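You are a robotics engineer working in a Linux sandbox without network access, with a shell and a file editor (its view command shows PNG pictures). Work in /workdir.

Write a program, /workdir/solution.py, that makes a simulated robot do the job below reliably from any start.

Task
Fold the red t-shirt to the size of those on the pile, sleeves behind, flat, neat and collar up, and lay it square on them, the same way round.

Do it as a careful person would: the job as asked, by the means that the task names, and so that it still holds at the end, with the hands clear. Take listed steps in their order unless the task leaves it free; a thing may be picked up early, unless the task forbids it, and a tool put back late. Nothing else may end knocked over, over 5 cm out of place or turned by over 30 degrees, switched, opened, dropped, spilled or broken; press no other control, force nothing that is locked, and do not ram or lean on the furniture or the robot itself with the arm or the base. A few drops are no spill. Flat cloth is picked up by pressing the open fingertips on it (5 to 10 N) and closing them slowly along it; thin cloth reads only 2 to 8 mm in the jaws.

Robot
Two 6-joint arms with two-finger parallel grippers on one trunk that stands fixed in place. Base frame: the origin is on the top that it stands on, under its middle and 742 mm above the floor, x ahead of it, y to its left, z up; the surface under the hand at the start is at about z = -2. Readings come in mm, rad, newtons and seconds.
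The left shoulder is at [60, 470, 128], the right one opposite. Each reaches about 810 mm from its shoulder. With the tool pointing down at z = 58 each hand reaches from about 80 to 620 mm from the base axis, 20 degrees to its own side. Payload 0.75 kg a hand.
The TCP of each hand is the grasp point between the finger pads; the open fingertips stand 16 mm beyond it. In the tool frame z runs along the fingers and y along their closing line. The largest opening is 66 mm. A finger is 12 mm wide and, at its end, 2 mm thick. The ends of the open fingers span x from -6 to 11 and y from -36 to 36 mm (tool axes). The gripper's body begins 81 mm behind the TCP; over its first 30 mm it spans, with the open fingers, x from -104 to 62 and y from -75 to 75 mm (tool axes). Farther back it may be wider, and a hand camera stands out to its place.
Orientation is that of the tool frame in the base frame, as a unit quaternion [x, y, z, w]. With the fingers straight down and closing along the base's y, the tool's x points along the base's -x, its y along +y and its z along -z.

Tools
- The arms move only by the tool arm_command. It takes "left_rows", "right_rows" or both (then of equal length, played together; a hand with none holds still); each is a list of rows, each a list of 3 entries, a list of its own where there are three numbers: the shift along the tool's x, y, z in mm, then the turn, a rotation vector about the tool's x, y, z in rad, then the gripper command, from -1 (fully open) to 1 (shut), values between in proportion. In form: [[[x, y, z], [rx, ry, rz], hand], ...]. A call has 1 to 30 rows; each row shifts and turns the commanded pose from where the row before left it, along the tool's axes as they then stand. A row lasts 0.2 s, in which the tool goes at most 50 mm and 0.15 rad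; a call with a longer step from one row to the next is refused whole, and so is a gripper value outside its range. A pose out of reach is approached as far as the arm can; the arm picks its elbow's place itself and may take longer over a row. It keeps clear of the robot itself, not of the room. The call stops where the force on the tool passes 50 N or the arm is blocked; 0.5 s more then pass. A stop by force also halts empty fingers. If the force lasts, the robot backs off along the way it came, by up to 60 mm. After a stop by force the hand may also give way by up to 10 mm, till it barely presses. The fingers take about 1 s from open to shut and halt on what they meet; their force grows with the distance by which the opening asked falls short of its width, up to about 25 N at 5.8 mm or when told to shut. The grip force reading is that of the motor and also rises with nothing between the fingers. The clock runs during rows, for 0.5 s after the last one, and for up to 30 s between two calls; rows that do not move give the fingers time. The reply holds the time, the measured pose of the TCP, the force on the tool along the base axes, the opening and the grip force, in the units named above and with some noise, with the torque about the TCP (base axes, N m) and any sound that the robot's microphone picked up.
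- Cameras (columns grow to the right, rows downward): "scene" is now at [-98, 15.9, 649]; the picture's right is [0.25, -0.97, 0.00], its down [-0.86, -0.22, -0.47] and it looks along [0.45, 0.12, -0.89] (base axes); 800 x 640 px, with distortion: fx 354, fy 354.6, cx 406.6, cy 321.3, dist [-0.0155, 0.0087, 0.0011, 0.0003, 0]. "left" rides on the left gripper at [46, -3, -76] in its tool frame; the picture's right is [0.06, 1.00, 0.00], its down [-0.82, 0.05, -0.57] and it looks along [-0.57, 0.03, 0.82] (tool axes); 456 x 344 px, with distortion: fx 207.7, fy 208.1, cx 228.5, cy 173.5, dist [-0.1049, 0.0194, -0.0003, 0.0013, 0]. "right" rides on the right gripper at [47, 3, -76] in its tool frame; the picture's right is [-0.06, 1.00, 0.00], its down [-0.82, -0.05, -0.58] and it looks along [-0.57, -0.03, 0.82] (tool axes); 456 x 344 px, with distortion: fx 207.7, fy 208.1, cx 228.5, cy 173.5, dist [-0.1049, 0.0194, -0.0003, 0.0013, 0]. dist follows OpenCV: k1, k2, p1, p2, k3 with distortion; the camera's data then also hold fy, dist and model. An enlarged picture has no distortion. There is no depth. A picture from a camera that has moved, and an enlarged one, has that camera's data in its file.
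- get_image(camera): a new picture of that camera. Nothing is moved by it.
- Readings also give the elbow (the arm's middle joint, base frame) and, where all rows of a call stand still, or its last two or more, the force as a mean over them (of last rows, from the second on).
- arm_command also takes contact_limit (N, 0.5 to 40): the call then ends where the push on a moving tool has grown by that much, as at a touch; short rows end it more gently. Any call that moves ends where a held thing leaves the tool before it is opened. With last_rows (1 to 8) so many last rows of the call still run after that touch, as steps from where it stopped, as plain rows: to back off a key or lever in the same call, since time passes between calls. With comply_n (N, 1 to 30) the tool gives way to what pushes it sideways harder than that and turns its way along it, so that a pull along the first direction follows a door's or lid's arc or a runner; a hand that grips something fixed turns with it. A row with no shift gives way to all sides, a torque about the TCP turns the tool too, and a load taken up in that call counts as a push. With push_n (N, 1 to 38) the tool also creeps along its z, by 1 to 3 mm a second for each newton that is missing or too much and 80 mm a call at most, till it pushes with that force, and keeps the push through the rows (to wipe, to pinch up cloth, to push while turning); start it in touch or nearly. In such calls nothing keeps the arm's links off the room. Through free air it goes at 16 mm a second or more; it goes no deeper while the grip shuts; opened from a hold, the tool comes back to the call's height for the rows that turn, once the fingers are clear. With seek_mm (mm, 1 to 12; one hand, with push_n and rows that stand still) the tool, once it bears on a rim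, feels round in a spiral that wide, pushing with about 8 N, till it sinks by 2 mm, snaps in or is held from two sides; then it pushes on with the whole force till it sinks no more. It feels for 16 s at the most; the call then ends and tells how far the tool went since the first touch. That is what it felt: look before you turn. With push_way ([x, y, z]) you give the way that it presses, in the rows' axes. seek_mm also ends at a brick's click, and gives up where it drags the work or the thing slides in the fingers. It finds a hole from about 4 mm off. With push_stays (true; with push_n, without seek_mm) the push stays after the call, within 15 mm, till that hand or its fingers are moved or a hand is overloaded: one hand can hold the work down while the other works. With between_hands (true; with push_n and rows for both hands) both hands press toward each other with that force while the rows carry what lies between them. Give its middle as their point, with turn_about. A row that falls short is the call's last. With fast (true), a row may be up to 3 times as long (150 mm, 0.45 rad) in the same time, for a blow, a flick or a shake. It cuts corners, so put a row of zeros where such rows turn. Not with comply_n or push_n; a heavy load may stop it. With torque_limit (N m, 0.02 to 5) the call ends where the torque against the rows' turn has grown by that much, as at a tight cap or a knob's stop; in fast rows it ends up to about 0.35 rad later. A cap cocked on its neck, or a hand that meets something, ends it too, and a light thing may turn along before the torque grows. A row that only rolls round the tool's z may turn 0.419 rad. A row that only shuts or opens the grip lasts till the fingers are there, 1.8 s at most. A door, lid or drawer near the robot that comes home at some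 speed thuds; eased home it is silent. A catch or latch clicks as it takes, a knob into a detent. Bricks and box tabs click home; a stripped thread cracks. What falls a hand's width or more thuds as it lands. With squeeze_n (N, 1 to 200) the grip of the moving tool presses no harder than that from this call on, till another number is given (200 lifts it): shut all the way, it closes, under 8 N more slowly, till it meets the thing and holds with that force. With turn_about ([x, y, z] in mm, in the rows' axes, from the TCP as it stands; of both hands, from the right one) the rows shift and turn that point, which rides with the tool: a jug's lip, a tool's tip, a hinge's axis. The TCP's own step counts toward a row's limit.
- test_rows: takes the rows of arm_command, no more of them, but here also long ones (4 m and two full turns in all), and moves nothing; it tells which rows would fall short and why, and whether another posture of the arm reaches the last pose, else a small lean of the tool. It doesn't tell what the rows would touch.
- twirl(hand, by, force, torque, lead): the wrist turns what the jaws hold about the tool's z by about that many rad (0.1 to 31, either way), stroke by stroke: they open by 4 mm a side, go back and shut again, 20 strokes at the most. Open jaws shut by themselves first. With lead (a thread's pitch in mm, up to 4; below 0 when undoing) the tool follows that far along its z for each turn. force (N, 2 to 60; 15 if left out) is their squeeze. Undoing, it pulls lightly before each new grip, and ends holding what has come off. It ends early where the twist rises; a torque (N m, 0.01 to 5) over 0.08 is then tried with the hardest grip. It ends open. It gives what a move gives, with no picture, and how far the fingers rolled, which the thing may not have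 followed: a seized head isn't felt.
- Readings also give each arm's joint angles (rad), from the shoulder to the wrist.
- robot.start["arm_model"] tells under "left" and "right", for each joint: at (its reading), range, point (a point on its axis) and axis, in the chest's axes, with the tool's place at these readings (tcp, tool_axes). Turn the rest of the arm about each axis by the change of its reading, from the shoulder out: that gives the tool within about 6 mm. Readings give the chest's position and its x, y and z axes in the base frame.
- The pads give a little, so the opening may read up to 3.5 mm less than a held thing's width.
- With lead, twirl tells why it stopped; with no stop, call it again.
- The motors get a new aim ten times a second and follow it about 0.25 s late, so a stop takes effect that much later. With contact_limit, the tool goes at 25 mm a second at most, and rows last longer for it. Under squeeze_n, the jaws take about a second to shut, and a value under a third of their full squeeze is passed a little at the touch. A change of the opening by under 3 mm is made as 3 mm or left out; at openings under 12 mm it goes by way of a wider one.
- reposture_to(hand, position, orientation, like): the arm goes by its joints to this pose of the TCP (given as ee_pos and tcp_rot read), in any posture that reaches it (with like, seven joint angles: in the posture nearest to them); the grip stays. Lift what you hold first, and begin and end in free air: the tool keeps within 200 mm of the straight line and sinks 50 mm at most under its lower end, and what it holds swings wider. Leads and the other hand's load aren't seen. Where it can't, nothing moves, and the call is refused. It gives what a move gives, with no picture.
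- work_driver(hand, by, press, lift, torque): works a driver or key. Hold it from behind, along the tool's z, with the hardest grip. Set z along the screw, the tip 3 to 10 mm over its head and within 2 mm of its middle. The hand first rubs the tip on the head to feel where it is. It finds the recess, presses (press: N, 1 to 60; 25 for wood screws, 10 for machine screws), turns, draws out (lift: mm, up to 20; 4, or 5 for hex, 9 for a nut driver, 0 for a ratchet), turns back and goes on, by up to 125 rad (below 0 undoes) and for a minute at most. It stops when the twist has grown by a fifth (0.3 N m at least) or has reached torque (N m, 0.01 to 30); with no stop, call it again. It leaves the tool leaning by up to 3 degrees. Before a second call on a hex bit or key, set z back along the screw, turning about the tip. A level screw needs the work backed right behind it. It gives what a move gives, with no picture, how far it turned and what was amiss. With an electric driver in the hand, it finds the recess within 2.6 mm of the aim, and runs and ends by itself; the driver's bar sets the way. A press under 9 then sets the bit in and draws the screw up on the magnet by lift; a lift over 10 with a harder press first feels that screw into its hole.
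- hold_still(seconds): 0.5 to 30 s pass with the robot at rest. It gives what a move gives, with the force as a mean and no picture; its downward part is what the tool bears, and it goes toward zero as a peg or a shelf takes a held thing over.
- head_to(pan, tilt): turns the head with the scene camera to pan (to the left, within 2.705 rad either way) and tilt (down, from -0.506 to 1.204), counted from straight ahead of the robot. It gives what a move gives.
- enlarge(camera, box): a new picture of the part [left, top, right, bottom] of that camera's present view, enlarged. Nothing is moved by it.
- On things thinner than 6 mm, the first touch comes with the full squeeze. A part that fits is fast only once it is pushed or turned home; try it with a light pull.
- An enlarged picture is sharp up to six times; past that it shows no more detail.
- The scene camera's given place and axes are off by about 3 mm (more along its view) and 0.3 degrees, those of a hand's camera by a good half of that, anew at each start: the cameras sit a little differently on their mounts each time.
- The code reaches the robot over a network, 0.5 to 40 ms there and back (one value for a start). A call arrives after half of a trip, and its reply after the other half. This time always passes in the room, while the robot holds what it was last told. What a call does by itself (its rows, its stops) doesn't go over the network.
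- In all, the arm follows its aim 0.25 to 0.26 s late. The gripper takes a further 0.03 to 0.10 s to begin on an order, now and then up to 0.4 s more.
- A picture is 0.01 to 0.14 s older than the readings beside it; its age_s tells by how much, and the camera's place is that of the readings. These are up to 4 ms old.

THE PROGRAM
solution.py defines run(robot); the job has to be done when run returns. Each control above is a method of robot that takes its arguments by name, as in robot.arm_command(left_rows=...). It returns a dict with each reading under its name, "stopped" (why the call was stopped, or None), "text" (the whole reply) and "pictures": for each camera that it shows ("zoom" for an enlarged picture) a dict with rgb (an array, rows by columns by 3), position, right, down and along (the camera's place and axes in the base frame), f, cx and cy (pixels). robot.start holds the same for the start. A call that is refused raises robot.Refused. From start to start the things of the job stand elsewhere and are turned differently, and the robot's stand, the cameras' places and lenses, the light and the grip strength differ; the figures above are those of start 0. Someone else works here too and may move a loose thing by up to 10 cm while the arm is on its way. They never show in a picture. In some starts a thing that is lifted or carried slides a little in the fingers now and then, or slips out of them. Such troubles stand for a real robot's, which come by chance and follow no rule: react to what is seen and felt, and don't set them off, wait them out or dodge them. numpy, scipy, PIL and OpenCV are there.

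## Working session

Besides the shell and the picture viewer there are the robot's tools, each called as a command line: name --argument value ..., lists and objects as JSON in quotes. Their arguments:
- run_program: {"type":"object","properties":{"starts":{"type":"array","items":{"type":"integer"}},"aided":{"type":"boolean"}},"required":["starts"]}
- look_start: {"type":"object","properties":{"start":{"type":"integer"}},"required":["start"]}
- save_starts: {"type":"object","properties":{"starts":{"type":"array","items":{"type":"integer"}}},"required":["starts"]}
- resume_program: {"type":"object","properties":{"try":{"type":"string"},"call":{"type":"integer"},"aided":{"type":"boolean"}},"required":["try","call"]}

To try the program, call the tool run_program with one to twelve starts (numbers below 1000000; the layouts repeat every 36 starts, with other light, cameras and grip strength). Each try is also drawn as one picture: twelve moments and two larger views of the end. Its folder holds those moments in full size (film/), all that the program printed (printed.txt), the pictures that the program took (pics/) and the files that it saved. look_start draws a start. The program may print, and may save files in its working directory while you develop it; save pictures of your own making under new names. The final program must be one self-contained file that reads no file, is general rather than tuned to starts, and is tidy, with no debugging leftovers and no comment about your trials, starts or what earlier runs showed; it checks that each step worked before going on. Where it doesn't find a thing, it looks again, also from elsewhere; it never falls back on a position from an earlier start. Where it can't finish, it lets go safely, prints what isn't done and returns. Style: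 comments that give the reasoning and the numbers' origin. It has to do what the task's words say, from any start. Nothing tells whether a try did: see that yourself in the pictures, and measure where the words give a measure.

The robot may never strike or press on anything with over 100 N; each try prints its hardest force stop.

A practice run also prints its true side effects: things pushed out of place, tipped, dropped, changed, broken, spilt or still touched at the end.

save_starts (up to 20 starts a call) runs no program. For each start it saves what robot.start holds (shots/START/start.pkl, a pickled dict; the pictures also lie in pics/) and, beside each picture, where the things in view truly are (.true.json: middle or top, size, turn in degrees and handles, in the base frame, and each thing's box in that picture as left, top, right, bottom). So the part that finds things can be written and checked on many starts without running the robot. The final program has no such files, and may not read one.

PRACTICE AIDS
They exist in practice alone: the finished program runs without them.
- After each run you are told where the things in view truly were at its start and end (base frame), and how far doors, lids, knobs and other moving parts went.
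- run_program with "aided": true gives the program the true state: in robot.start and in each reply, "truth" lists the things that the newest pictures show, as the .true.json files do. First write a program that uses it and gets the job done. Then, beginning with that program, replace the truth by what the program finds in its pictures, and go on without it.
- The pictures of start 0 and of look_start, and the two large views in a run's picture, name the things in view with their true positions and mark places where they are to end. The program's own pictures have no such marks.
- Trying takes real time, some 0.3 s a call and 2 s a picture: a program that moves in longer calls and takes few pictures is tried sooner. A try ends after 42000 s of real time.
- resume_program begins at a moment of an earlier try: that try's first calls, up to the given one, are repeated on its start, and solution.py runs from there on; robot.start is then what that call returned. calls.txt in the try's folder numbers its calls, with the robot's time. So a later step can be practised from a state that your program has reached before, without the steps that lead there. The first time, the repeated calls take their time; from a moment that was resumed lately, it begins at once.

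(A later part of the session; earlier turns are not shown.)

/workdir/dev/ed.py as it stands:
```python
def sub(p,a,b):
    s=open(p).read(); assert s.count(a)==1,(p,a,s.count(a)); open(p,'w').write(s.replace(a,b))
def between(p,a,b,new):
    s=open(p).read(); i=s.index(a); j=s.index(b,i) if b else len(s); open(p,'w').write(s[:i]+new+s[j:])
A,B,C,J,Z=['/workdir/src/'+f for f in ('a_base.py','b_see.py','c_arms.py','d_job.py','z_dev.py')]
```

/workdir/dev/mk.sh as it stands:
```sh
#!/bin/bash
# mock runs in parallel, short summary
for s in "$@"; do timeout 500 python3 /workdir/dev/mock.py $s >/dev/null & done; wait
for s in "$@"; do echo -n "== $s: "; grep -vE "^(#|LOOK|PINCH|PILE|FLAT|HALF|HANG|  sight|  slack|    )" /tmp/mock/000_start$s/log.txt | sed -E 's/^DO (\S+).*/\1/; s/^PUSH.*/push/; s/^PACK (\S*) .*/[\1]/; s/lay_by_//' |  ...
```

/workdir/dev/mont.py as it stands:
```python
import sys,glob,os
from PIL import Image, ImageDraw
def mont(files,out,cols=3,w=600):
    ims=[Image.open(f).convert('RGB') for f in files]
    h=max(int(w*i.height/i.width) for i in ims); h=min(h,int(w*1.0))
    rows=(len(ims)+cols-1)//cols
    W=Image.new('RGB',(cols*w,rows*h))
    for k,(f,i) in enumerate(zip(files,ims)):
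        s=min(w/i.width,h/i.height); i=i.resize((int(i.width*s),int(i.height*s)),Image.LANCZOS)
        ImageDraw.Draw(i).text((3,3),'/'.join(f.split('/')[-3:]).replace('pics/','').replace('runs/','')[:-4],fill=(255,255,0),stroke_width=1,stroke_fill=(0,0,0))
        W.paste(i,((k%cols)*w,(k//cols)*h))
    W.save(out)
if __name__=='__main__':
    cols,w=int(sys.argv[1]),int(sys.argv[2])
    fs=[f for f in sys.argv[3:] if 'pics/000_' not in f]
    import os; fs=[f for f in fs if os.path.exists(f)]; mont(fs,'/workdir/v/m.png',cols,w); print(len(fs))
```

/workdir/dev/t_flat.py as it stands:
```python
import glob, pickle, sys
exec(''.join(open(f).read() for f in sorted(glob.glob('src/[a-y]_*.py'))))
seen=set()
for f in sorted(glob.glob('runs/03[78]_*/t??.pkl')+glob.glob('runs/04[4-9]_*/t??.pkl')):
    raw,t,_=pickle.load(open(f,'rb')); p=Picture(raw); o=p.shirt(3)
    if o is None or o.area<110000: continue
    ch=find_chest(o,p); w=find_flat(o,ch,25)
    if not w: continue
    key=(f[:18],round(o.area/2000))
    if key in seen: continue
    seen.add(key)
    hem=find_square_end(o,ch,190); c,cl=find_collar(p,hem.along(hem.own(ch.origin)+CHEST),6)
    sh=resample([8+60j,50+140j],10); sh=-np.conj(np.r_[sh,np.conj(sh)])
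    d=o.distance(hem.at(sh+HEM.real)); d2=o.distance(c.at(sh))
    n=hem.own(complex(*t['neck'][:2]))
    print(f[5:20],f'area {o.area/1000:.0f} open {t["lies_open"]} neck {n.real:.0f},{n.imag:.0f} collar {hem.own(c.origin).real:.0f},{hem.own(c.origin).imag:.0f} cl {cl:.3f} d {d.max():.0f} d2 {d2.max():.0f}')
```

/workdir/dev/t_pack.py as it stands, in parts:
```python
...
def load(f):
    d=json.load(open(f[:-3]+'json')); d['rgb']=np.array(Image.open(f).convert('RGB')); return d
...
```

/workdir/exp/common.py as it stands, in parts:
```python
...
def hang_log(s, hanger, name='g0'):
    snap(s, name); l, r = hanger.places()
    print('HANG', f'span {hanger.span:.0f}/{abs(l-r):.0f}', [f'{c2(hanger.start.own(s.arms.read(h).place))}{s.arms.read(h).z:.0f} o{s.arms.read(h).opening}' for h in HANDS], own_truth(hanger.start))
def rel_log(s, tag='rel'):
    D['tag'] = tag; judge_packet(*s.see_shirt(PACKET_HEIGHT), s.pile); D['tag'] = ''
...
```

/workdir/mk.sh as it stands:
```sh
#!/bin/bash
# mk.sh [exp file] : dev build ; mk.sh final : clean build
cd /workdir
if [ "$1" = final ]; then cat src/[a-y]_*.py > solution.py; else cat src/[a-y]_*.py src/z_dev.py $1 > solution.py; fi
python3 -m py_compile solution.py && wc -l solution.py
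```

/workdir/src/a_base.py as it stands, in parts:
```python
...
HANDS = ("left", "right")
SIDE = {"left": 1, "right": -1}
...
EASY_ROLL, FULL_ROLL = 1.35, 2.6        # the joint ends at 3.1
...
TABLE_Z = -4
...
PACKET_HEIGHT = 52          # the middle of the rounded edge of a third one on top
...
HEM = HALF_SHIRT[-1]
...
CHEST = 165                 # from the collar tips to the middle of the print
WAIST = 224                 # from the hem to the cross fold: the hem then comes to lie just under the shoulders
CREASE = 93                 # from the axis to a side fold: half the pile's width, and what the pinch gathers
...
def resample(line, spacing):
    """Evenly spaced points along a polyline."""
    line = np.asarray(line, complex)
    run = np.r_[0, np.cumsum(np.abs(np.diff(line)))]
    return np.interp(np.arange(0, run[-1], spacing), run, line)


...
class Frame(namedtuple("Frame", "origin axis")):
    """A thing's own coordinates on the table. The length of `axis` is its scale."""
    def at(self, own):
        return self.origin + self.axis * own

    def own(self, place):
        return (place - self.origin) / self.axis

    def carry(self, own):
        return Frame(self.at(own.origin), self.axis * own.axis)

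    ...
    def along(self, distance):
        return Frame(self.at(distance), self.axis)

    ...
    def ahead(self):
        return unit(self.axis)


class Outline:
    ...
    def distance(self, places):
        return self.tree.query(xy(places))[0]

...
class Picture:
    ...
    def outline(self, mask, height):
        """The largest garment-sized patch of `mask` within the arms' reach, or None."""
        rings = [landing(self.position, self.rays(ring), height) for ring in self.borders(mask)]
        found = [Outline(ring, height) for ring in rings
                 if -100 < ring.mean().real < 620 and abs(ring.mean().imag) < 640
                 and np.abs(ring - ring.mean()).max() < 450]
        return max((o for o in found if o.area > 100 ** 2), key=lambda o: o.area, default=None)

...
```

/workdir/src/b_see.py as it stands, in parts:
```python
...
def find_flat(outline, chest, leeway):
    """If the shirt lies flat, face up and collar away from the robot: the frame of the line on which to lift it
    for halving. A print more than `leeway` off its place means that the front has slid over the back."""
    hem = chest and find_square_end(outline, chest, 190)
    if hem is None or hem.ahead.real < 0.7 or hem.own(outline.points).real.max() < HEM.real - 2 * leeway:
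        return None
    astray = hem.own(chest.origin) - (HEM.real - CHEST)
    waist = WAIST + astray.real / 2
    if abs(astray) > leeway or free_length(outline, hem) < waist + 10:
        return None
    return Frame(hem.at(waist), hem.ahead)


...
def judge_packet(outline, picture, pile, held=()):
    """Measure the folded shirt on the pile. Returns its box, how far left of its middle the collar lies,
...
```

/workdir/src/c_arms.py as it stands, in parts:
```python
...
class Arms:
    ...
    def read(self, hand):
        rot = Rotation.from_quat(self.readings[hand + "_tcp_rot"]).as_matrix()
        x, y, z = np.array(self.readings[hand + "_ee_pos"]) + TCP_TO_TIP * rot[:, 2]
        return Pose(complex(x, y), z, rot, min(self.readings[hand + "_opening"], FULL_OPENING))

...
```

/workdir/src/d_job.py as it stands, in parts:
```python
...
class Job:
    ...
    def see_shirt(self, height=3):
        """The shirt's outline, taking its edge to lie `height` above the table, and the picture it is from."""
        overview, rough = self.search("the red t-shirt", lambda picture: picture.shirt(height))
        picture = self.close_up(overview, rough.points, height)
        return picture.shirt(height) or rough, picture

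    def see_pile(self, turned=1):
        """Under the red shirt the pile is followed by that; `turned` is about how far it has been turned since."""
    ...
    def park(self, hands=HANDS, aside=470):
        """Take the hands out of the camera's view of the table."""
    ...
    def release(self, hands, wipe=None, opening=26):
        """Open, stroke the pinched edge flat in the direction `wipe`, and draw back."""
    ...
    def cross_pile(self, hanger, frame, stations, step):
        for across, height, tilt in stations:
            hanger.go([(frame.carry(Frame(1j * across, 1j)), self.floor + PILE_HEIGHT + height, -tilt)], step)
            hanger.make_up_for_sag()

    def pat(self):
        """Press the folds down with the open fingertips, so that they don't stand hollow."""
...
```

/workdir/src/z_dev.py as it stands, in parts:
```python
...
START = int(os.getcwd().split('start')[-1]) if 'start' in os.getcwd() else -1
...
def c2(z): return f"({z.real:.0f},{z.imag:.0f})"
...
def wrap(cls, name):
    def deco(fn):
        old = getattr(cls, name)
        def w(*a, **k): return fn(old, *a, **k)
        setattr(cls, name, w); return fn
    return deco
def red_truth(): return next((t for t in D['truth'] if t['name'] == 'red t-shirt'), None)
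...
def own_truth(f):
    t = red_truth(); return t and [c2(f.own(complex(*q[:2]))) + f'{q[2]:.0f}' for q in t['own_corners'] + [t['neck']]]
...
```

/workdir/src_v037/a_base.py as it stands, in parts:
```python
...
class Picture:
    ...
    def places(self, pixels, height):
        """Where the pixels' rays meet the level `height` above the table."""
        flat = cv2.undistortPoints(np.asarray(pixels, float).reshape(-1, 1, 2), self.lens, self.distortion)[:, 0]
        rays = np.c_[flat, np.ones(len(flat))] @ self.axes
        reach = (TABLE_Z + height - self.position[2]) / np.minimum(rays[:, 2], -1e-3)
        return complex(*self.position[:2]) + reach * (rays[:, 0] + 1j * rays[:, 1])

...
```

```bash
cd /workdir
python3 - <<'E'
exec(open('dev/ed.py').read())
sub(B,"""    if hem is None or hem.ahead.real < 0.7 or hem.own(outline.points).real.max() < HEM.real - 2 * leeway:
        return None
""","""    if hem is None or hem.ahead.real < 0.7:
        return None
    shoulder = resample([HEM.real + 60j, HEM.real - 42 + 140j], 10)
    if outline.distance(hem.at(np.r_[shoulder, np.conj(shoulder)])).max() > 18 + leeway:
        return None
""")
E
python3 dev/t_flat.py | wc -l
cat > exp/e13.py <<'E'
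def lay2(s, hg, shift, aim, tag, lift=True):
    frame = s.pile.frame.carry(aim); span = hg.span
    for across, height, tilt, sh, slack in [(160, 345, 0, 1, 0), (-95, 200, .3, .3, 0), (-90, 140, .5, .15, 0), (-33, 55, .7, 0, 0), (45, 36, .7, 0, 0), (83, 24, .7, 0, 8)]:
        hg.span = span - slack
        s.cross_pile(hg, frame.along(sh * shift), [(across, height, tilt)], 30)
    D['tag'] = tag; hg.span = span
    b, _, f = judge_packet(*s.see_shirt(PACKET_HEIGHT), s.pile, hg.places())
    if lift: s.cross_pile(hg, frame, [(20, 120, 0.5), (0, 240, 0.2), (90, 370, 0)], 46)
    return frame, b
@wrap(Job, 'stack')
def _(old, s, hg, middle, strictness):
    hang_log(s, hg); s.see_pile(); aim = Frame(middle + 10 - 6j, 1)
    order = ([20, -20, 60] * 2)[START % 3:][:3]
    for k in order:
        frame, s.top = lay2(s, hg, k, aim, str(k), k != order[-1])
        error = s.pile.frame.own(s.top.frame.origin); print('AIM', c2(aim.origin - middle))
        aim = Frame(aim.origin - .6 * error, 1)
    s.release(HANDS, wipe={hand: -14 * SIDE[hand] * frame.ahead for hand in HANDS}, opening=18); s.park(aside=560)
    rel_log(s); D['limit'] = 1e9; s.pat(); rel_log(s, 'pat')
    raise TimeoutError
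HV = {'V0': [(315, 205, 0), (190, 190, 0), (120, 90, 0), (0, 10, 0)],
      'V4': [(320, 205, 0), (220, 190, 0), (160, 90, 0), (70, 15, 0), (0, 10, 0)],
      'V2': [(260, 240, .7), (120, 105, .6), (0, 10, 0)],
      'V1': [(315, 205, .7), (190, 190, .7), (120, 90, .5), (0, 10, 0)]}
@wrap(Hanger, 'go')
def _(old, hg, stations, step=46):
    if len(stations) != 4 or type(hg) is not Hanger or hg.most_roll != FULL_ROLL: return old(hg, stations, step)
    goal = stations[-1][0]; s = D['job']; res = {}
    def lay(k):
        old(hg, [(goal.along(HV[k][0][0] + 5), 280, HV[k][0][2])] + [(goal.along(a), TABLE_Z + z, t) for a, z, t in HV[k]], 35)
        o, p = s.see_shirt(6); t = red_truth(); q = [goal.own(complex(*c[:2])) for c in t['own_corners'][:2] + [t['neck']]]
        pickle.dump(tuple(goal), open('g' + D['view'][0][1:] + '.pkl', 'wb'))
        res[k] = (q[2] - .8 * q[0] - .2 * q[1]).real; print('HV', k, D['view'][0], f'{res[k]:.0f}', own_truth(goal))
    def lift(): old(hg, [(goal.along(110), 120, .3), (goal.along(230), 260, .3)], 46)
    for k in HV:
        lay(k)
        if k != 'V1': lift()
    best = min(res, key=lambda k: abs(res[k] - 8) - 8 * (k == 'V1'))
    if best != 'V1': lift(); lay(best)
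@wrap(Job, 'halve')
def _(old, s):
    D['job'] = s; r = old(s); D['limit'] = 0; return r
D['limit'] = 1800
E
sed -i 's/^WAIST = 224 /WAIST = 228 /' src/a_base.py
./mk.sh "exp/common.py exp/e13.py" && N=22 bash dev/mk.sh 0 29
```

```text
43
1687 solution.py
== 0: push corners hem halve Traceback (most recent call last):   File "solution.py", line 1614, in run   File "solution.py", line 1477, in run   File "solution.py", line 1470, in carry_out   File "solution.py", line 1378, in attempt   File "solution.py", line 1521, in w   File "solution.py", line 1686, in _   File "solution.py", line 1521, in w   File "solution.py", line 1600, in _   File "solution.py", line 1225, in halve   File "solution.py", line 1521, in w   File "solution.py", line 1680, in _   File "solution.py", line 1675, in lay TypeError: 'NoneType' object is not subscriptable 
== 29: push corners hem halve Traceback (most recent call last):   File "solution.py", line 1614, in run   File "solution.py", line 1477, in run   File "solution.py", line 1470, in carry_out   File "solution.py", line 1378, in attempt   File "solution.py", line 1521, in w   File "solution.py", line 1686, in _   File "solution.py", line 1521, in w   File "solution.py", line 1600, in _   File "solution.py", line 1225, in halve   File "solution.py", line 1521, in w   File "solution.py", line 1680, in _   File "solution.py", line 1675, in lay TypeError: 'NoneType' object is not subscriptable 
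```

```bash
cd /workdir && sed -i "s/t = red_truth(); q = \[goal/t = red_truth() or dict(own_corners=[[0,0]]*2, neck=[0,0]); q = [goal/" exp/e13.py && ./mk.sh "exp/common.py exp/e13.py" && N=22 bash dev/mk.sh 0 29
```

```text
1687 solution.py
== 0: push corners hem halve HV V0 t06 0 None HV V4 t07 0 None HV V2 t08 0 None HV V1 t09 0 None [20] AIM (10,-6) [-20] AIM (12,-1) [60] AIM (14,1) MOCK no room left [ 227. -115.   54.] MOCK no room left [ 221. -112.   54.] MOCK no room left [ 221. -112.   76.] MOCK no room left [ 221. -112.   98.] [rel] pat [pat] Traceback (most recent call last): 
== 29: push corners hem halve HV V0 t06 0 None HV V4 t07 0 None HV V2 t08 0 None HV V1 t09 0 None [60] AIM (10,-6) [20] AIM (13,-1) [-20] AIM (14,1) [rel] pat [pat] Traceback (most recent call last):   File "solution.py", line 1614, in run   File "solution.py", line 1477, in run   File "solution.py", line 1470, in carry_out   File "solution.py", line 1378, in attempt 
```

run_program --starts '[1,2,5,6,7,9,10,11,13,14,24,28]' --aided true

```text
start 1: the program ran to its end; ended at 261 s after 190 calls; force stops 0; side effects: yd pile was pushed out of place; yd pile was pushed out of place; picture: runs/045_start1/film.png
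truly, at the start (base frame, mm): red t-shirt middle [306.0, 163.0, 20.0], its own corners (two of the hem, then the upper outer ends) [[304.0, 181.0, -5.0], [267.0, 126.0, -5.0], [244.0, 90.0, -1.0], [343.0, 254.0, -5.0]], the middle of its top edge [203.0, 112.0, -5.0], 24% lying open; folded green t-shirt middle [168.0, -260.0, 24.0]; folded blue t-shirt middle [176.0, -256.0, 4.0]
truly, at the end (base frame, mm): red t-shirt middle [268.0, -228.0, 44.0], its own corners (two of the hem, then the upper outer ends) [[389.0, -202.0, 35.0], [346.0, -233.0, 35.0], [290.0, -212.0, 31.0], [288.0, -231.0, 52.0]], the middle of its top edge [373.0, -266.0, 42.0], 29% lying open; blue washing tub middle [537.0, 610.0, 29.0], turned -9.0 degrees; folded green t-shirt middle [282.0, -226.0, 22.0]; folded blue t-shirt middle [289.0, -224.0, 3.0]

start 2: the program ran to its end; ended at 284 s after 211 calls; force stops 0; side effects: yd pile was pushed out of place; yd pile was pushed out of place; picture: runs/045_start2/film.png
truly, at the start (base frame, mm): red t-shirt middle [217.0, 54.0, 24.0], its own corners (two of the hem, then the upper outer ends) [[228.0, 69.0, 0.0], [164.0, 54.0, 0.0], [123.0, 44.0, 4.0], [307.0, 94.0, 0.0]], the middle of its top edge [107.0, 88.0, 0.0], 23% lying open; blue washing tub middle [531.0, 521.0, 34.0], turned -17.0 degrees; folded green t-shirt middle [182.0, -225.0, 28.0]; folded blue t-shirt middle [190.0, -222.0, 9.0]
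truly, at the end (base frame, mm): red t-shirt middle [232.0, -231.0, 47.0], its own corners (two of the hem, then the upper outer ends) [[352.0, -265.0, 40.0], [309.0, -312.0, 41.0], [268.0, -189.0, 39.0], [258.0, -210.0, 51.0]], the middle of its top edge [296.0, -311.0, 54.0], 30% lying open; blue washing tub middle [531.0, 521.0, 34.0], turned -17.0 degrees; folded green t-shirt middle [254.0, -240.0, 27.0]; folded blue t-shirt middle [262.0, -238.0, 8.0]

start 5: the program ran to its end; ended at 266 s after 198 calls; force stops 0; side effects: yd pile was pushed out of place; yd pile was pushed out of place; picture: runs/045_start5/film.png
truly, at the start (base frame, mm): red t-shirt middle [417.0, 3.0, 22.0], its own corners (two of the hem, then the upper outer ends) [[430.0, 17.0, -2.0], [364.0, 11.0, -2.0], [322.0, 7.0, 2.0], [512.0, 31.0, -3.0]], the middle of its top edge [313.0, 53.0, -2.0], 24% lying open; folded green t-shirt middle [446.0, -407.0, 26.0]; folded blue t-shirt middle [454.0, -406.0, 6.0]
truly, at the end (base frame, mm): red t-shirt middle [255.0, -234.0, 45.0], its own corners (two of the hem, then the upper outer ends) [[363.0, -251.0, 39.0], [286.0, -235.0, 36.0], [251.0, -198.0, 36.0], [299.0, -277.0, 49.0]], the middle of its top edge [360.0, -314.0, 51.0], 31% lying open; folded green t-shirt middle [281.0, -237.0, 24.0]; folded blue t-shirt middle [289.0, -235.0, 6.0]

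start 6: the program ran to its end; ended at 283 s after 204 calls; force stops 0; side effects: yd pile was pushed out of place; yd pile was pushed out of place; picture: runs/045_start6/film.png
truly, at the start (base frame, mm): red t-shirt middle [276.0, 62.0, 22.0], its own corners (two of the hem, then the upper outer ends) [[279.0, 81.0, -2.0], [229.0, 37.0, -2.0], [198.0, 8.0, 2.0], [336.0, 141.0, -3.0]], the middle of its top edge [163.0, 40.0, -2.0], 24% lying open; folded green t-shirt middle [182.0, -222.0, 26.0]; folded blue t-shirt middle [184.0, -214.0, 6.0]; blue washing tub middle [595.0, 509.0, 32.0], turned -12.0 degrees
truly, at the end (base frame, mm): red t-shirt middle [272.0, -232.0, 49.0], its own corners (two of the hem, then the upper outer ends) [[366.0, -222.0, 38.0], [317.0, -262.0, 47.0], [346.0, -221.0, 37.0], [283.0, -267.0, 51.0]], the middle of its top edge [371.0, -269.0, 52.0], 28% lying open; folded green t-shirt middle [275.0, -228.0, 24.0]; folded blue t-shirt middle [282.0, -225.0, 6.0]; blue washing tub middle [595.0, 509.0, 32.0], turned -12.0 degrees

start 7: the program ran to its end; ended at 258 s after 188 calls; force stops 0; side effects: yd pile was pushed out of place; picture: runs/045_start7/film.png
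truly, at the start (base frame, mm): red t-shirt middle [239.0, 70.0, 16.0], its own corners (two of the hem, then the upper outer ends) [[241.0, 89.0, -8.0], [193.0, 43.0, -8.0], [163.0, 13.0, -4.0], [295.0, 152.0, -9.0]], the middle of its top edge [127.0, 43.0, -8.0], 24% lying open; folded green t-shirt middle [302.0, -283.0, 20.0]; folded blue t-shirt middle [302.0, -274.0, 0.0]; blue washing tub middle [461.0, 469.0, 26.0], turned -6.0 degrees
truly, at the end (base frame, mm): red t-shirt middle [249.0, -246.0, 39.0], its own corners (two of the hem, then the upper outer ends) [[355.0, -242.0, 32.0], [335.0, -293.0, 32.0], [272.0, -201.0, 27.0], [273.0, -279.0, 38.0]], the middle of its top edge [344.0, -290.0, 38.0], 28% lying open; blue washing tub middle [461.0, 469.0, 26.0], turned -6.0 degrees; folded green t-shirt middle [264.0, -244.0, 18.0]; folded blue t-shirt middle [271.0, -241.0, 0.0]

start 9: the program ran to its end; ended at 269 s after 196 calls; force stops 0; side effects: yd pile was pushed out of place; yd pile was pushed out of place; picture: runs/045_start9/film.png
truly, at the start (base frame, mm): red t-shirt middle [322.0, 54.0, 20.0], its own corners (two of the hem, then the upper outer ends) [[330.0, 71.0, -5.0], [270.0, 42.0, -5.0], [232.0, 24.0, -1.0], [402.0, 113.0, -5.0]], the middle of its top edge [208.0, 64.0, -5.0], 24% lying open; folded green t-shirt middle [385.0, -195.0, 24.0]; folded blue t-shirt middle [388.0, -187.0, 4.0]; blue washing tub middle [521.0, 553.0, 29.0], turned -10.0 degrees
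truly, at the end (base frame, mm): red t-shirt middle [275.0, -222.0, 42.0], its own corners (two of the hem, then the upper outer ends) [[376.0, -224.0, 37.0], [341.0, -273.0, 36.0], [304.0, -204.0, 31.0], [320.0, -249.0, 41.0]], the middle of its top edge [375.0, -279.0, 38.0], 30% lying open; blue washing tub middle [521.0, 553.0, 29.0], turned -10.0 degrees; folded green t-shirt middle [278.0, -222.0, 22.0]; folded blue t-shirt middle [285.0, -219.0, 3.0]

start 10: the program ran to its end; ended at 260 s after 196 calls; force stops 0; side effects: yd pile was pushed out of place; yd pile was pushed out of place; picture: runs/045_start10/film.png
truly, at the start (base frame, mm): red t-shirt middle [269.0, 110.0, 22.0], its own corners (two of the hem, then the upper outer ends) [[275.0, 128.0, -2.0], [219.0, 92.0, -2.0], [184.0, 68.0, 2.0], [340.0, 180.0, -2.0]], the middle of its top edge [155.0, 104.0, -2.0], 24% lying open; folded green t-shirt middle [361.0, -219.0, 26.0]; folded blue t-shirt middle [365.0, -211.0, 7.0]; blue washing tub middle [504.0, 533.0, 32.0], turned -10.0 degrees
truly, at the end (base frame, mm): red t-shirt middle [272.0, -218.0, 45.0], its own corners (two of the hem, then the upper outer ends) [[391.0, -235.0, 39.0], [320.0, -241.0, 37.0], [290.0, -198.0, 36.0], [326.0, -257.0, 42.0]], the middle of its top edge [380.0, -272.0, 42.0], 32% lying open; blue washing tub middle [504.0, 533.0, 32.0], turned -10.0 degrees; folded green t-shirt middle [287.0, -229.0, 25.0]; folded blue t-shirt middle [295.0, -227.0, 6.0]

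start 11: the program ran to its end; ended at 226 s after 173 calls; force stops 0; side effects: yd pile was pushed out of place; yd pile was pushed out of place; picture: runs/045_start11/film.png
truly, at the start (base frame, mm): red t-shirt middle [290.0, 65.0, 18.0], its own corners (two of the hem, then the upper outer ends) [[294.0, 84.0, -7.0], [242.0, 42.0, -6.0], [209.0, 16.0, -2.0], [354.0, 141.0, -7.0]], the middle of its top edge [176.0, 49.0, -6.0], 24% lying open; folded green t-shirt middle [203.0, -258.0, 22.0]; folded blue t-shirt middle [211.0, -254.0, 2.0]; blue washing tub middle [517.0, 478.0, 27.0], turned -10.0 degrees
truly, at the end (base frame, mm): red t-shirt middle [259.0, -243.0, 42.0], its own corners (two of the hem, then the upper outer ends) [[355.0, -270.0, 34.0], [317.0, -246.0, 33.0], [280.0, -206.0, 32.0], [281.0, -292.0, 44.0]], the middle of its top edge [368.0, -315.0, 40.0], 31% lying open; blue washing tub middle [517.0, 478.0, 27.0], turned -10.0 degrees; folded green t-shirt middle [286.0, -247.0, 20.0]; folded blue t-shirt middle [294.0, -246.0, 2.0]

start 13: the program ran to its end; ended at 242 s after 188 calls; force stops 0; side effects: yd pile was pushed out of place; yd pile was pushed out of place; picture: runs/045_start13/film.png
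truly, at the start (base frame, mm): red t-shirt middle [193.0, 46.0, 24.0], its own corners (two of the hem, then the upper outer ends) [[199.0, 64.0, 0.0], [143.0, 27.0, 0.0], [108.0, 4.0, 4.0], [264.0, 115.0, 0.0]], the middle of its top edge [79.0, 40.0, 0.0], 24% lying open; folded green t-shirt middle [345.0, -336.0, 29.0]; folded blue t-shirt middle [352.0, -332.0, 9.0]; blue washing tub middle [468.0, 481.0, 34.0], turned -6.0 degrees
truly, at the end (base frame, mm): red t-shirt middle [256.0, -222.0, 46.0], its own corners (two of the hem, then the upper outer ends) [[351.0, -232.0, 40.0], [307.0, -278.0, 41.0], [247.0, -211.0, 41.0], [303.0, -261.0, 46.0]], the middle of its top edge [354.0, -279.0, 44.0], 32% lying open; blue washing tub middle [468.0, 481.0, 34.0], turned -6.0 degrees; folded green t-shirt middle [284.0, -225.0, 27.0]; folded blue t-shirt middle [291.0, -223.0, 8.0]

start 14: the program ran to its end; ended at 186 s after 141 calls; force stops 0; side effects: yd pile was pushed out of place; yd pile was pushed out of place; picture: runs/045_start14/film.png
truly, at the start (base frame, mm): red t-shirt middle [193.0, 150.0, 19.0], its own corners (two of the hem, then the upper outer ends) [[205.0, 165.0, -6.0], [139.0, 151.0, -6.0], [98.0, 142.0, -2.0], [284.0, 189.0, -6.0]], the middle of its top edge [84.0, 187.0, -6.0], 24% lying open; folded green t-shirt middle [242.0, -192.0, 23.0]; folded blue t-shirt middle [249.0, -188.0, 3.0]; blue washing tub middle [444.0, 598.0, 28.0], turned -8.0 degrees
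truly, at the end (base frame, mm): red t-shirt middle [277.0, 132.0, -1.0], its own corners (two of the hem, then the upper outer ends) [[476.0, 133.0, -5.0], [214.0, -54.0, -4.0], [167.0, 2.0, -5.0], [418.0, 232.0, -6.0]], the middle of its top edge [343.0, 56.0, -1.0], 53% lying open; blue washing tub middle [444.0, 598.0, 28.0], turned -8.0 degrees; folded green t-shirt middle [268.0, -245.0, 23.0]; folded blue t-shirt middle [276.0, -243.0, 3.0]

start 24: the program ran to its end; ended at 250 s after 186 calls; force stops 0; side effects: yd pile was pushed out of place; yd pile was pushed out of place; picture: runs/045_start24/film.png
truly, at the start (base frame, mm): red t-shirt middle [449.0, 64.0, 24.0], its own corners (two of the hem, then the upper outer ends) [[455.0, 82.0, 0.0], [399.0, 45.0, 0.0], [365.0, 21.0, 4.0], [519.0, 134.0, 0.0]], the middle of its top edge [335.0, 57.0, 0.0], 24% lying open; folded green t-shirt middle [392.0, -374.0, 29.0]; folded blue t-shirt middle [400.0, -372.0, 9.0]
truly, at the end (base frame, mm): red t-shirt middle [265.0, -250.0, 48.0], its own corners (two of the hem, then the upper outer ends) [[362.0, -255.0, 41.0], [328.0, -303.0, 40.0], [306.0, -226.0, 37.0], [295.0, -278.0, 61.0]], the middle of its top edge [367.0, -301.0, 48.0], 28% lying open; folded green t-shirt middle [276.0, -242.0, 27.0]; folded blue t-shirt middle [284.0, -240.0, 8.0]

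start 28: the program ran to its end; ended at 224 s after 168 calls; force stops 0; side effects: yd pile was pushed out of place; yd pile was pushed out of place; picture: runs/045_start28/film.png
truly, at the start (base frame, mm): red t-shirt middle [273.0, 72.0, 18.0], its own corners (two of the hem, then the upper outer ends) [[285.0, 87.0, -7.0], [219.0, 74.0, -6.0], [178.0, 65.0, -2.0], [365.0, 109.0, -7.0]], the middle of its top edge [165.0, 110.0, -6.0], 24% lying open; folded green t-shirt middle [384.0, -338.0, 22.0]; folded blue t-shirt middle [390.0, -332.0, 2.0]
truly, at the end (base frame, mm): red t-shirt middle [266.0, -212.0, 40.0], its own corners (two of the hem, then the upper outer ends) [[376.0, -230.0, 34.0], [316.0, -273.0, 34.0], [273.0, -186.0, 32.0], [299.0, -247.0, 39.0]], the middle of its top edge [357.0, -275.0, 37.0], 30% lying open; blue washing tub middle [519.0, 518.0, 27.0], turned -10.0 degrees; folded green t-shirt middle [283.0, -221.0, 20.0]; folded blue t-shirt middle [290.0, -220.0, 2.0]
```

```bash
cd /workdir; for d in $(ls -d runs/045_start* | sort -V); do echo -n "== ${d##*start}: "; grep "^FLAT True" $d/log.txt | tail -1 | sed -E "s/.*\['\(([-0-9]+).*'\(([-0-9]+),.*\]/\1 \2/" | tr '\n' ' '; grep "^HV" $d/log.txt | awk '{printf "%s:%s ", $2, $4}'; grep "^HALF" $d/log.txt | sed -E "s/\[('[^']*', '[^']*'), '[^']*', '[^']*',/\1/; s/'//g"; done; python3 dev/mont.py 10 190 $(ls runs/045_start*/p??.png | sort -V)
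```

```text
== 1: -220 191 V0:9 V4:0 V2:-11 V1:-27 V0:-6 HALF (-16,5) -0 (50,12) (202,139)0, (176,-161)-5 (192,2)7] collar (217,8) hem-sh 21
== 2: -220 196 V0:-6 V4:-19 V2:-14 V1:-36 V0:-23 HALF (-22,8) -2 (41,14) (212,145)6, (200,-158)12 (191,-2)11] collar (208,6) hem-sh 33
== 5: -222 195 V0:28 V4:24 V2:18 V1:-14 V2:-2 HALF (-30,4) -3 (56,-2) (199,154)4, (188,-158)-2 (204,-15)4] collar (221,-6) hem-sh 11
== 6: -223 193 V0:-0 V4:-14 V2:-10 V1:-28 V0:-14 HALF (-18,-8) 3 (44,10) (204,155)-2, (202,-153)8 (187,-6)12] collar (209,-4) hem-sh 29
== 7: -216 200 V0:5 V4:-1 V2:-5 V1:-27 V0:-4 HALF (-23,5) -0 (51,6) (211,158)-7, (196,-161)-8 (204,-5)-2] collar (216,-0) hem-sh 21
== 9: -213 200 V0:28 V4:11 V2:9 V1:-21 V2:8 HALF (-25,-1) -1 (56,-3) (198,145)-3, (193,-159)7 (208,-15)-1] collar (217,-15) hem-sh 10
== 10: -226 192 V0:20 V4:17 V2:21 V1:11 HALF (-8,9) -0 (58,-6) (202,140)-1, (197,-165)8 (213,-2)5] collar (229,-2) hem-sh 9
== 11: -219 202 V0:28 V4:24 V2:11 V1:-19 V2:9 HALF (-22,1) -3 (56,1) (204,151)-3, (191,-160)-6 (215,-6)-3] collar (225,1) hem-sh 6
== 13: -216 199 V0:33 V4:25 V2:24 V1:-0 HALF (-15,-1) 2 (51,2) (200,162)1, (205,-151)2 (197,-24)6] collar (210,-26) hem-sh 20
== 14: -212 206 V0:-18 V4:-24 V2:-22 V1:-39 V0:-28 HALF (-14,-1) -4 (41,7) (226,152)-5, (201,-169)-4 (200,0)-1] collar (208,3) hem-sh 40
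== 24: -216 203 V0:22 V4:21 V2:13 V1:-10 V2:8 HALF (-19,-7) 3 (52,6) (200,162)0, (203,-147)3 (205,-1)3] collar (215,-0) hem-sh 17
== 28: -217 204 V0:46 V4:44 V2:29 V1:-5 HALF (-17,-2) -0 (53,19) (195,162)-4, (185,-147)-4 (189,1)-1] collar (206,3) hem-sh 21
55
```

View /workdir/v/m.png

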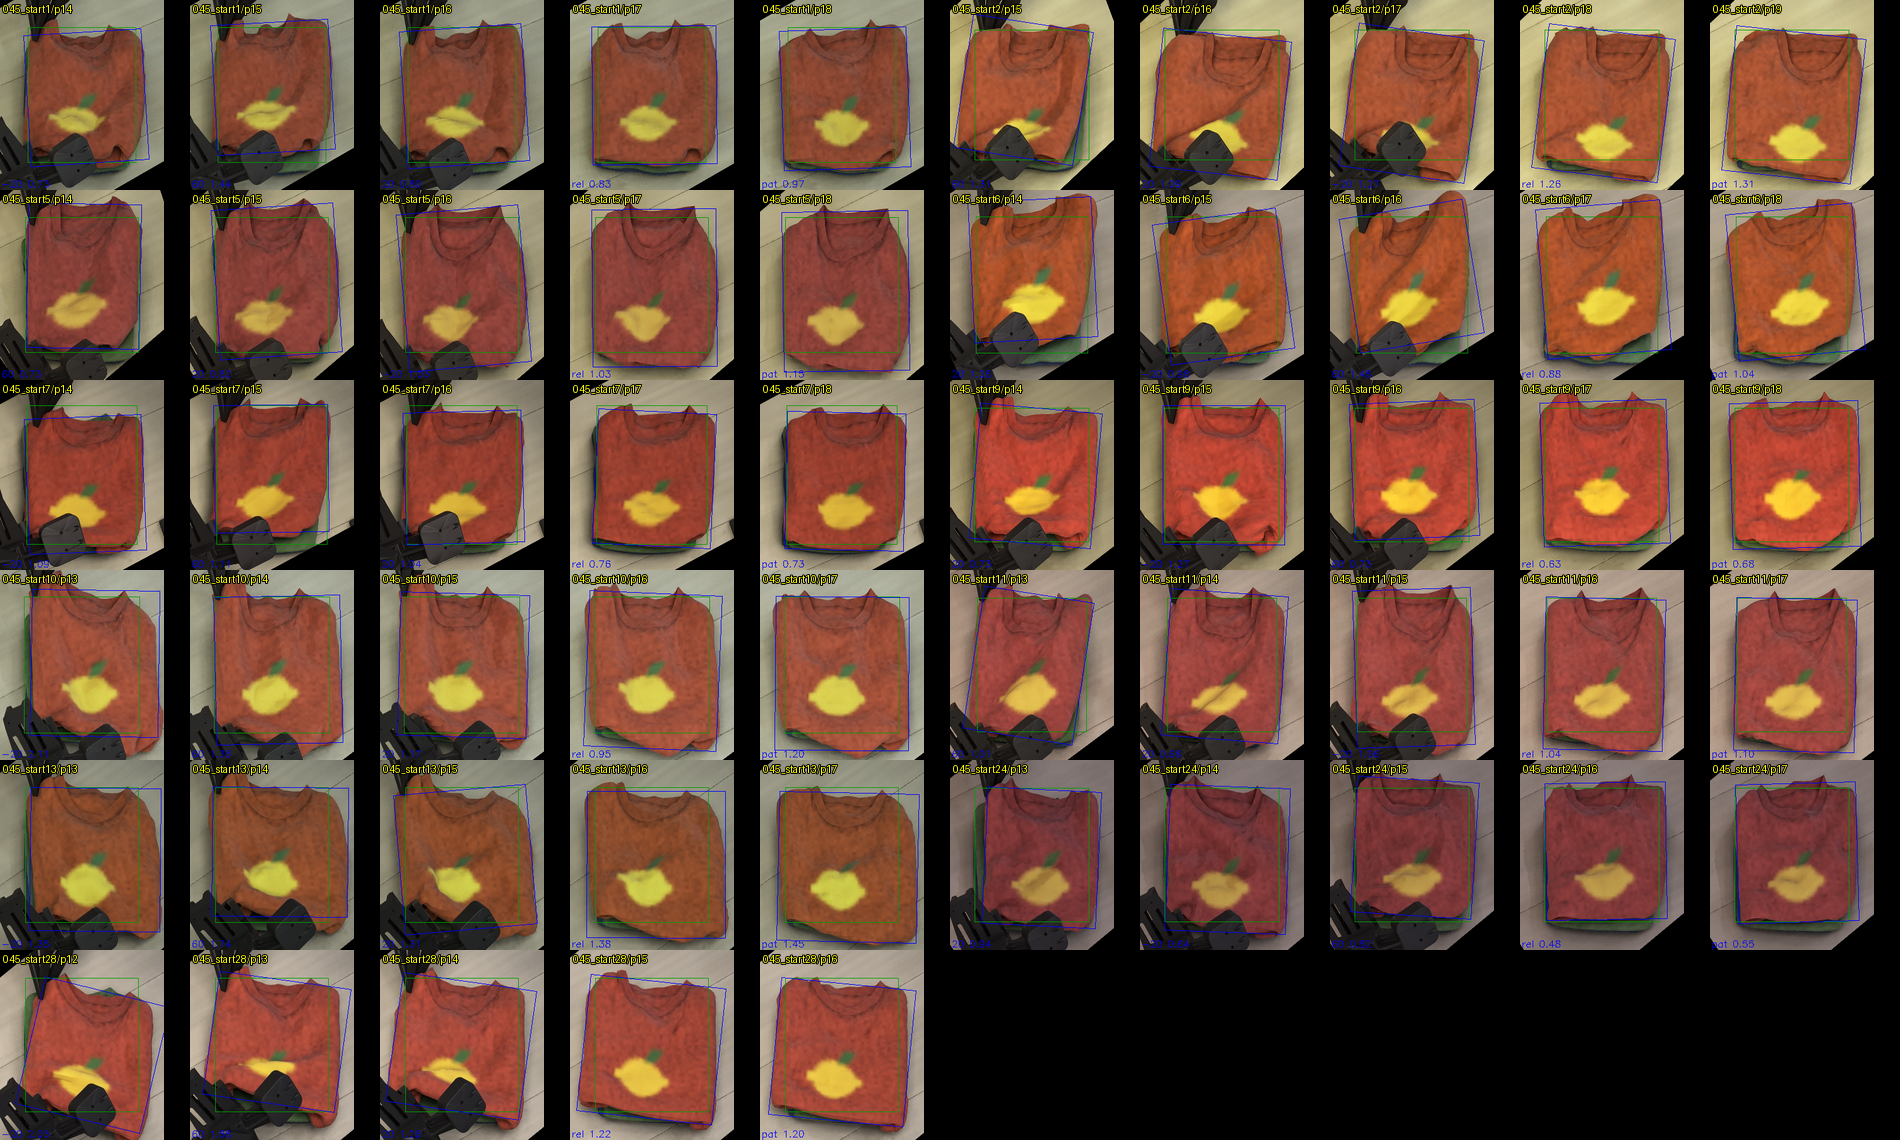

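```bash
cd /workdir
ls runs/045_start24/film/; python3 -c "
from PIL import Image; import glob
for f in sorted(glob.glob('runs/045_start24/film/*'))[-3:]: print(f, Image.open(f).size)
print(Image.open('runs/045_start24/film.png').size)"; grep -h "^PACK pat" runs/045_start*/log.txt | cut -c10-200
```

```text
00_0s.png
01_20s.png
02_50s.png
03_73s.png
04_86s.png
05_105s.png
06_138s.png
07_166s.png
08_192s.png
09_213s.png
10_234s.png
11_250s.png
runs/045_start24/film/09_213s.png (640, 400)
runs/045_start24/film/10_234s.png (640, 400)
runs/045_start24/film/11_250s.png (640, 400)
(1280, 1000)
t18 (-6,-5) 2 220x201 col -6 L12 W97 E86 B0 J24 S41 C24 V42 | mean 9 top 32 (91,60)35 (62,15)35 (2,14)31 (7,-4)52 (99,-6)42 green (-0,-2)
t17 (-14,-0) -0 243x212 col 30 L72 W94 E94 B0 J89 S49 C120 V50 | mean 8 top 30 (93,46)39 (33,7)37 (-13,31)36 (46,-4)42 (101,8)42 green (-1,2)
t17 (-16,-5) -1 241x192 col -10 L76 W56 E110 B0 J45 S37 C40 V56 | mean 9 top 33 (76,11)34 (31,14)33 (-21,32)32 (21,-44)44 (108,-23)40 green (4,-1)
t17 (-19,-9) -1 235x221 col -10 L49 W145 E121 B0 J40 S61 C40 V49 | mean 6 top 29 (68,28)40 (53,-34)41 (-32,-6)41 (41,-21)46 (94,-11)44 green (7,1)
t19 (-15,-3) -6 229x205 col -32 L56 W80 E131 B0 J14 S46 C128 V40 | mean 7 top 32 (98,34)40 (89,-29)41 (-14,49)39 (-11,26)51 (78,-36)54 green (3,-1)
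t17 (4,-8) 1 219x190 col 12 L7 W16 E55 B0 J10 S35 C48 V36 | mean 8 top 31 (91,36)41 (86,-22)40 (28,33)37 (45,-18)61 (119,-0)48 green (10,3)
t16 (-12,-1) -6 217x215 col -10 L19 W120 E105 B0 J64 S30 C40 V48 | mean 7 top 28 (90,43)34 (60,-25)34 (-21,29)32 (32,-11)39 (96,-6)37 green (5,3)
t18 (-10,-6) 1 252x199 col -18 L115 W61 E104 B0 J29 S50 C72 V56 | mean 8 top 32 (74,31)39 (0,5)36 (-49,18)36 (33,-24)49 (105,-24)51 green (-3,0)
t18 (4,-6) 5 231x201 col -8 L25 W76 E104 B0 J54 S65 C32 V44 | mean 12 top 34 (77,44)38 (48,-12)47 (59,37)37 (19,-30)51 (100,2)52 green (-4,3)
t18 (-10,-6) -1 217x189 col -0 L51 W36 E73 B6 J16 S29 C0 V54 | mean 8 top 30 (93,32)32 (91,-22)32 (1,43)27 (28,-30)38 (99,-16)38 green (8,0)
t18 (-0,-5) 1 230x203 col 6 L39 W67 E68 B0 J40 S40 C24 V57 | mean 7 top 26 (93,42)37 (86,-18)36 (20,25)31 (56,-7)41 (119,-7)38 green (6,-3)
```

View /workdir/runs/045_start24/film.png

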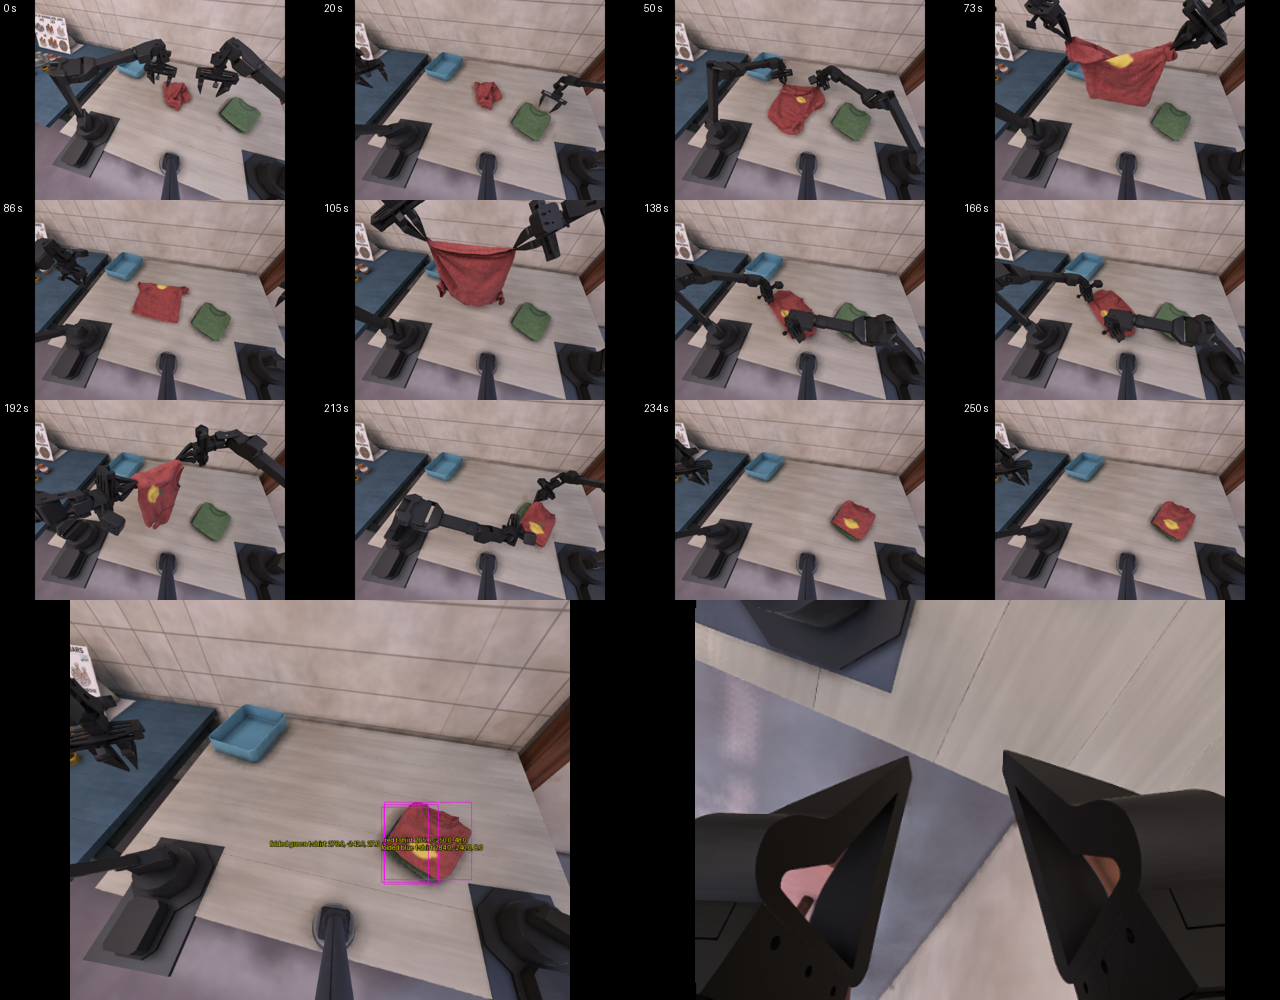

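```bash
cd /workdir && python3 - <<'E'
import pickle
raw,t,T=pickle.load(open('runs/045_start24/t17.pkl','rb'))
for q in T: print(q)
print({k:v for k,v in raw.items() if k!='rgb'}, raw['rgb'].shape)
E
cat dev/t_pack.py | head -30
```

```text
{'name': 'red t-shirt', 'centre': [265.0, -250.0, 48.0], 'corners': [[151.0, -266.0, 50.0], [313.0, -379.0, 43.0], [392.0, -216.0, 49.0], [220.0, -116.0, 52.0]], 'top_z': 71.0, 'own_corners': [[362.0, -255.0, 41.0], [328.0, -303.0, 40.0], [306.0, -226.0, 37.0], [295.0, -278.0, 61.0]], 'lies_open': 0.28, 'neck': [367.0, -301.0, 48.0]}
{'name': 'folded green t-shirt', 'centre': [276.0, -242.0, 27.0], 'corners': [[141.0, -245.0, 24.0], [305.0, -366.0, 32.0], [401.0, -210.0, 19.0], [215.0, -127.0, 27.0]], 'top_z': 39.0}
{'name': 'folded blue t-shirt', 'centre': [284.0, -240.0, 8.0], 'corners': [[151.0, -237.0, 9.0], [306.0, -364.0, 15.0], [411.0, -216.0, -1.0], [230.0, -122.0, 11.0]], 'top_z': 19.0}
{'position': array([-88.1,  10.9, 658.4]), 'right': array([ 0.1508, -0.9886,  0.    ]), 'down': array([-0.8031, -0.1225, -0.5831]), 'along': array([ 0.5764,  0.0879, -0.8124]), 'f': 1458.7, 'cx': -258.3, 'cy': 69.6, 'age_s': 0.048} (640, 800, 3)
import sys,glob,re,pickle,json,numpy as np
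from PIL import Image
src=''.join(open(f'/workdir/src/{n}.py').read() for n in ('a_base','b_see','c_arms','d_job')); exec(src)
z=open('/workdir/src/z_dev.py').read(); exec(z[z.index('def topv'):z.index('def wrap')])
def c2(z): return f"({z.real:.0f},{z.imag:.0f})"
def load(f):
    d=json.load(open(f[:-3]+'json')); d['rgb']=np.array(Image.open(f).convert('RGB')); return d
ims=[]
for run in sys.argv[1:]:
  for d in sorted(glob.glob(f'/workdir/runs/{run}_start*'),key=lambda s:int(s.split('start')[-1])):
    L=open(d+'/log.txt').read().split('\n'); e=[i for i,l in enumerate(L) if l.startswith('END')]
    if not e: continue
    look=[l for l in L[:e[0]] if l.startswith('LOOK')][-1]; pl=[l for l in L[:e[0]] if l.startswith('PILE')][-1]
    x,y,a,l,w=map(float,re.match(r'PILE \((.*?),(.*?)\) (\S+) (\d+)x(\d+)',pl).groups()); pile=Box(Frame(complex(x,y),turn(np.radians(a))),l,w)
    raw,t,_=pickle.load(open(f'{d}/{look.split()[1]}.pkl','rb')); p=Picture(raw); H=PILE_HEIGHT+16
    o=p.shirt(H); b=fit_box(o,pile.frame.axis); own=b.frame.own(o.points)
    out=np.maximum(np.abs(own.real)-b.length/2,np.abs(own.imag)-b.width/2).max()
    col,cl=find_collar(p,b.frame.along(b.length/2),PILE_HEIGHT+22)
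    print(d[14:],c2(pile.frame.own(b.frame.origin)),f'{np.degrees(np.angle(b.frame.axis/pile.frame.axis)):.0f} {b.length:.0f}x{b.width:.0f} out {out:.0f} fill {o.area/b.length/b.width:.2f} collar',c2(b.frame.own(col.origin)),f'{cl:.2f} true neck',c2(b.frame.own(complex(*t['neck'][:2]))),t['neck'][2],'top',t['top_z'])
    G=pile.frame.at(grid(-160-150j,160+150j,1))[::-1,::-1]; px=p.pixels(xyz(G,TABLE_Z+H)).astype(np.float32); im=cv2.remap(raw['rgb'],px[...,0],px[...,1],1).copy()
    P=lambda q:(int(150-pile.frame.own(q).imag),int(160-pile.frame.own(q).real))
    for B,c in((pile,(0,160,0)),(b,(0,0,255))):
        k=complex(B.length,B.width)/2; cv2.polylines(im,[np.array([P(B.frame.at(q)) for q in(k,k.conjugate(),-k,-k.conjugate())])],True,c,1)
    cv2.circle(im,P(col.origin),3,(0,255,255),-1); cv2.putText(im,d[14:],(0,12),0,.45,(0,0,0)); ims.append(im)
while len(ims)%6: ims.append(ims[0]*0)
Image.fromarray(np.vstack([np.hstack(ims[i:i+6]) for i in range(0,len(ims),6)])).save('/workdir/v/m.png')
```

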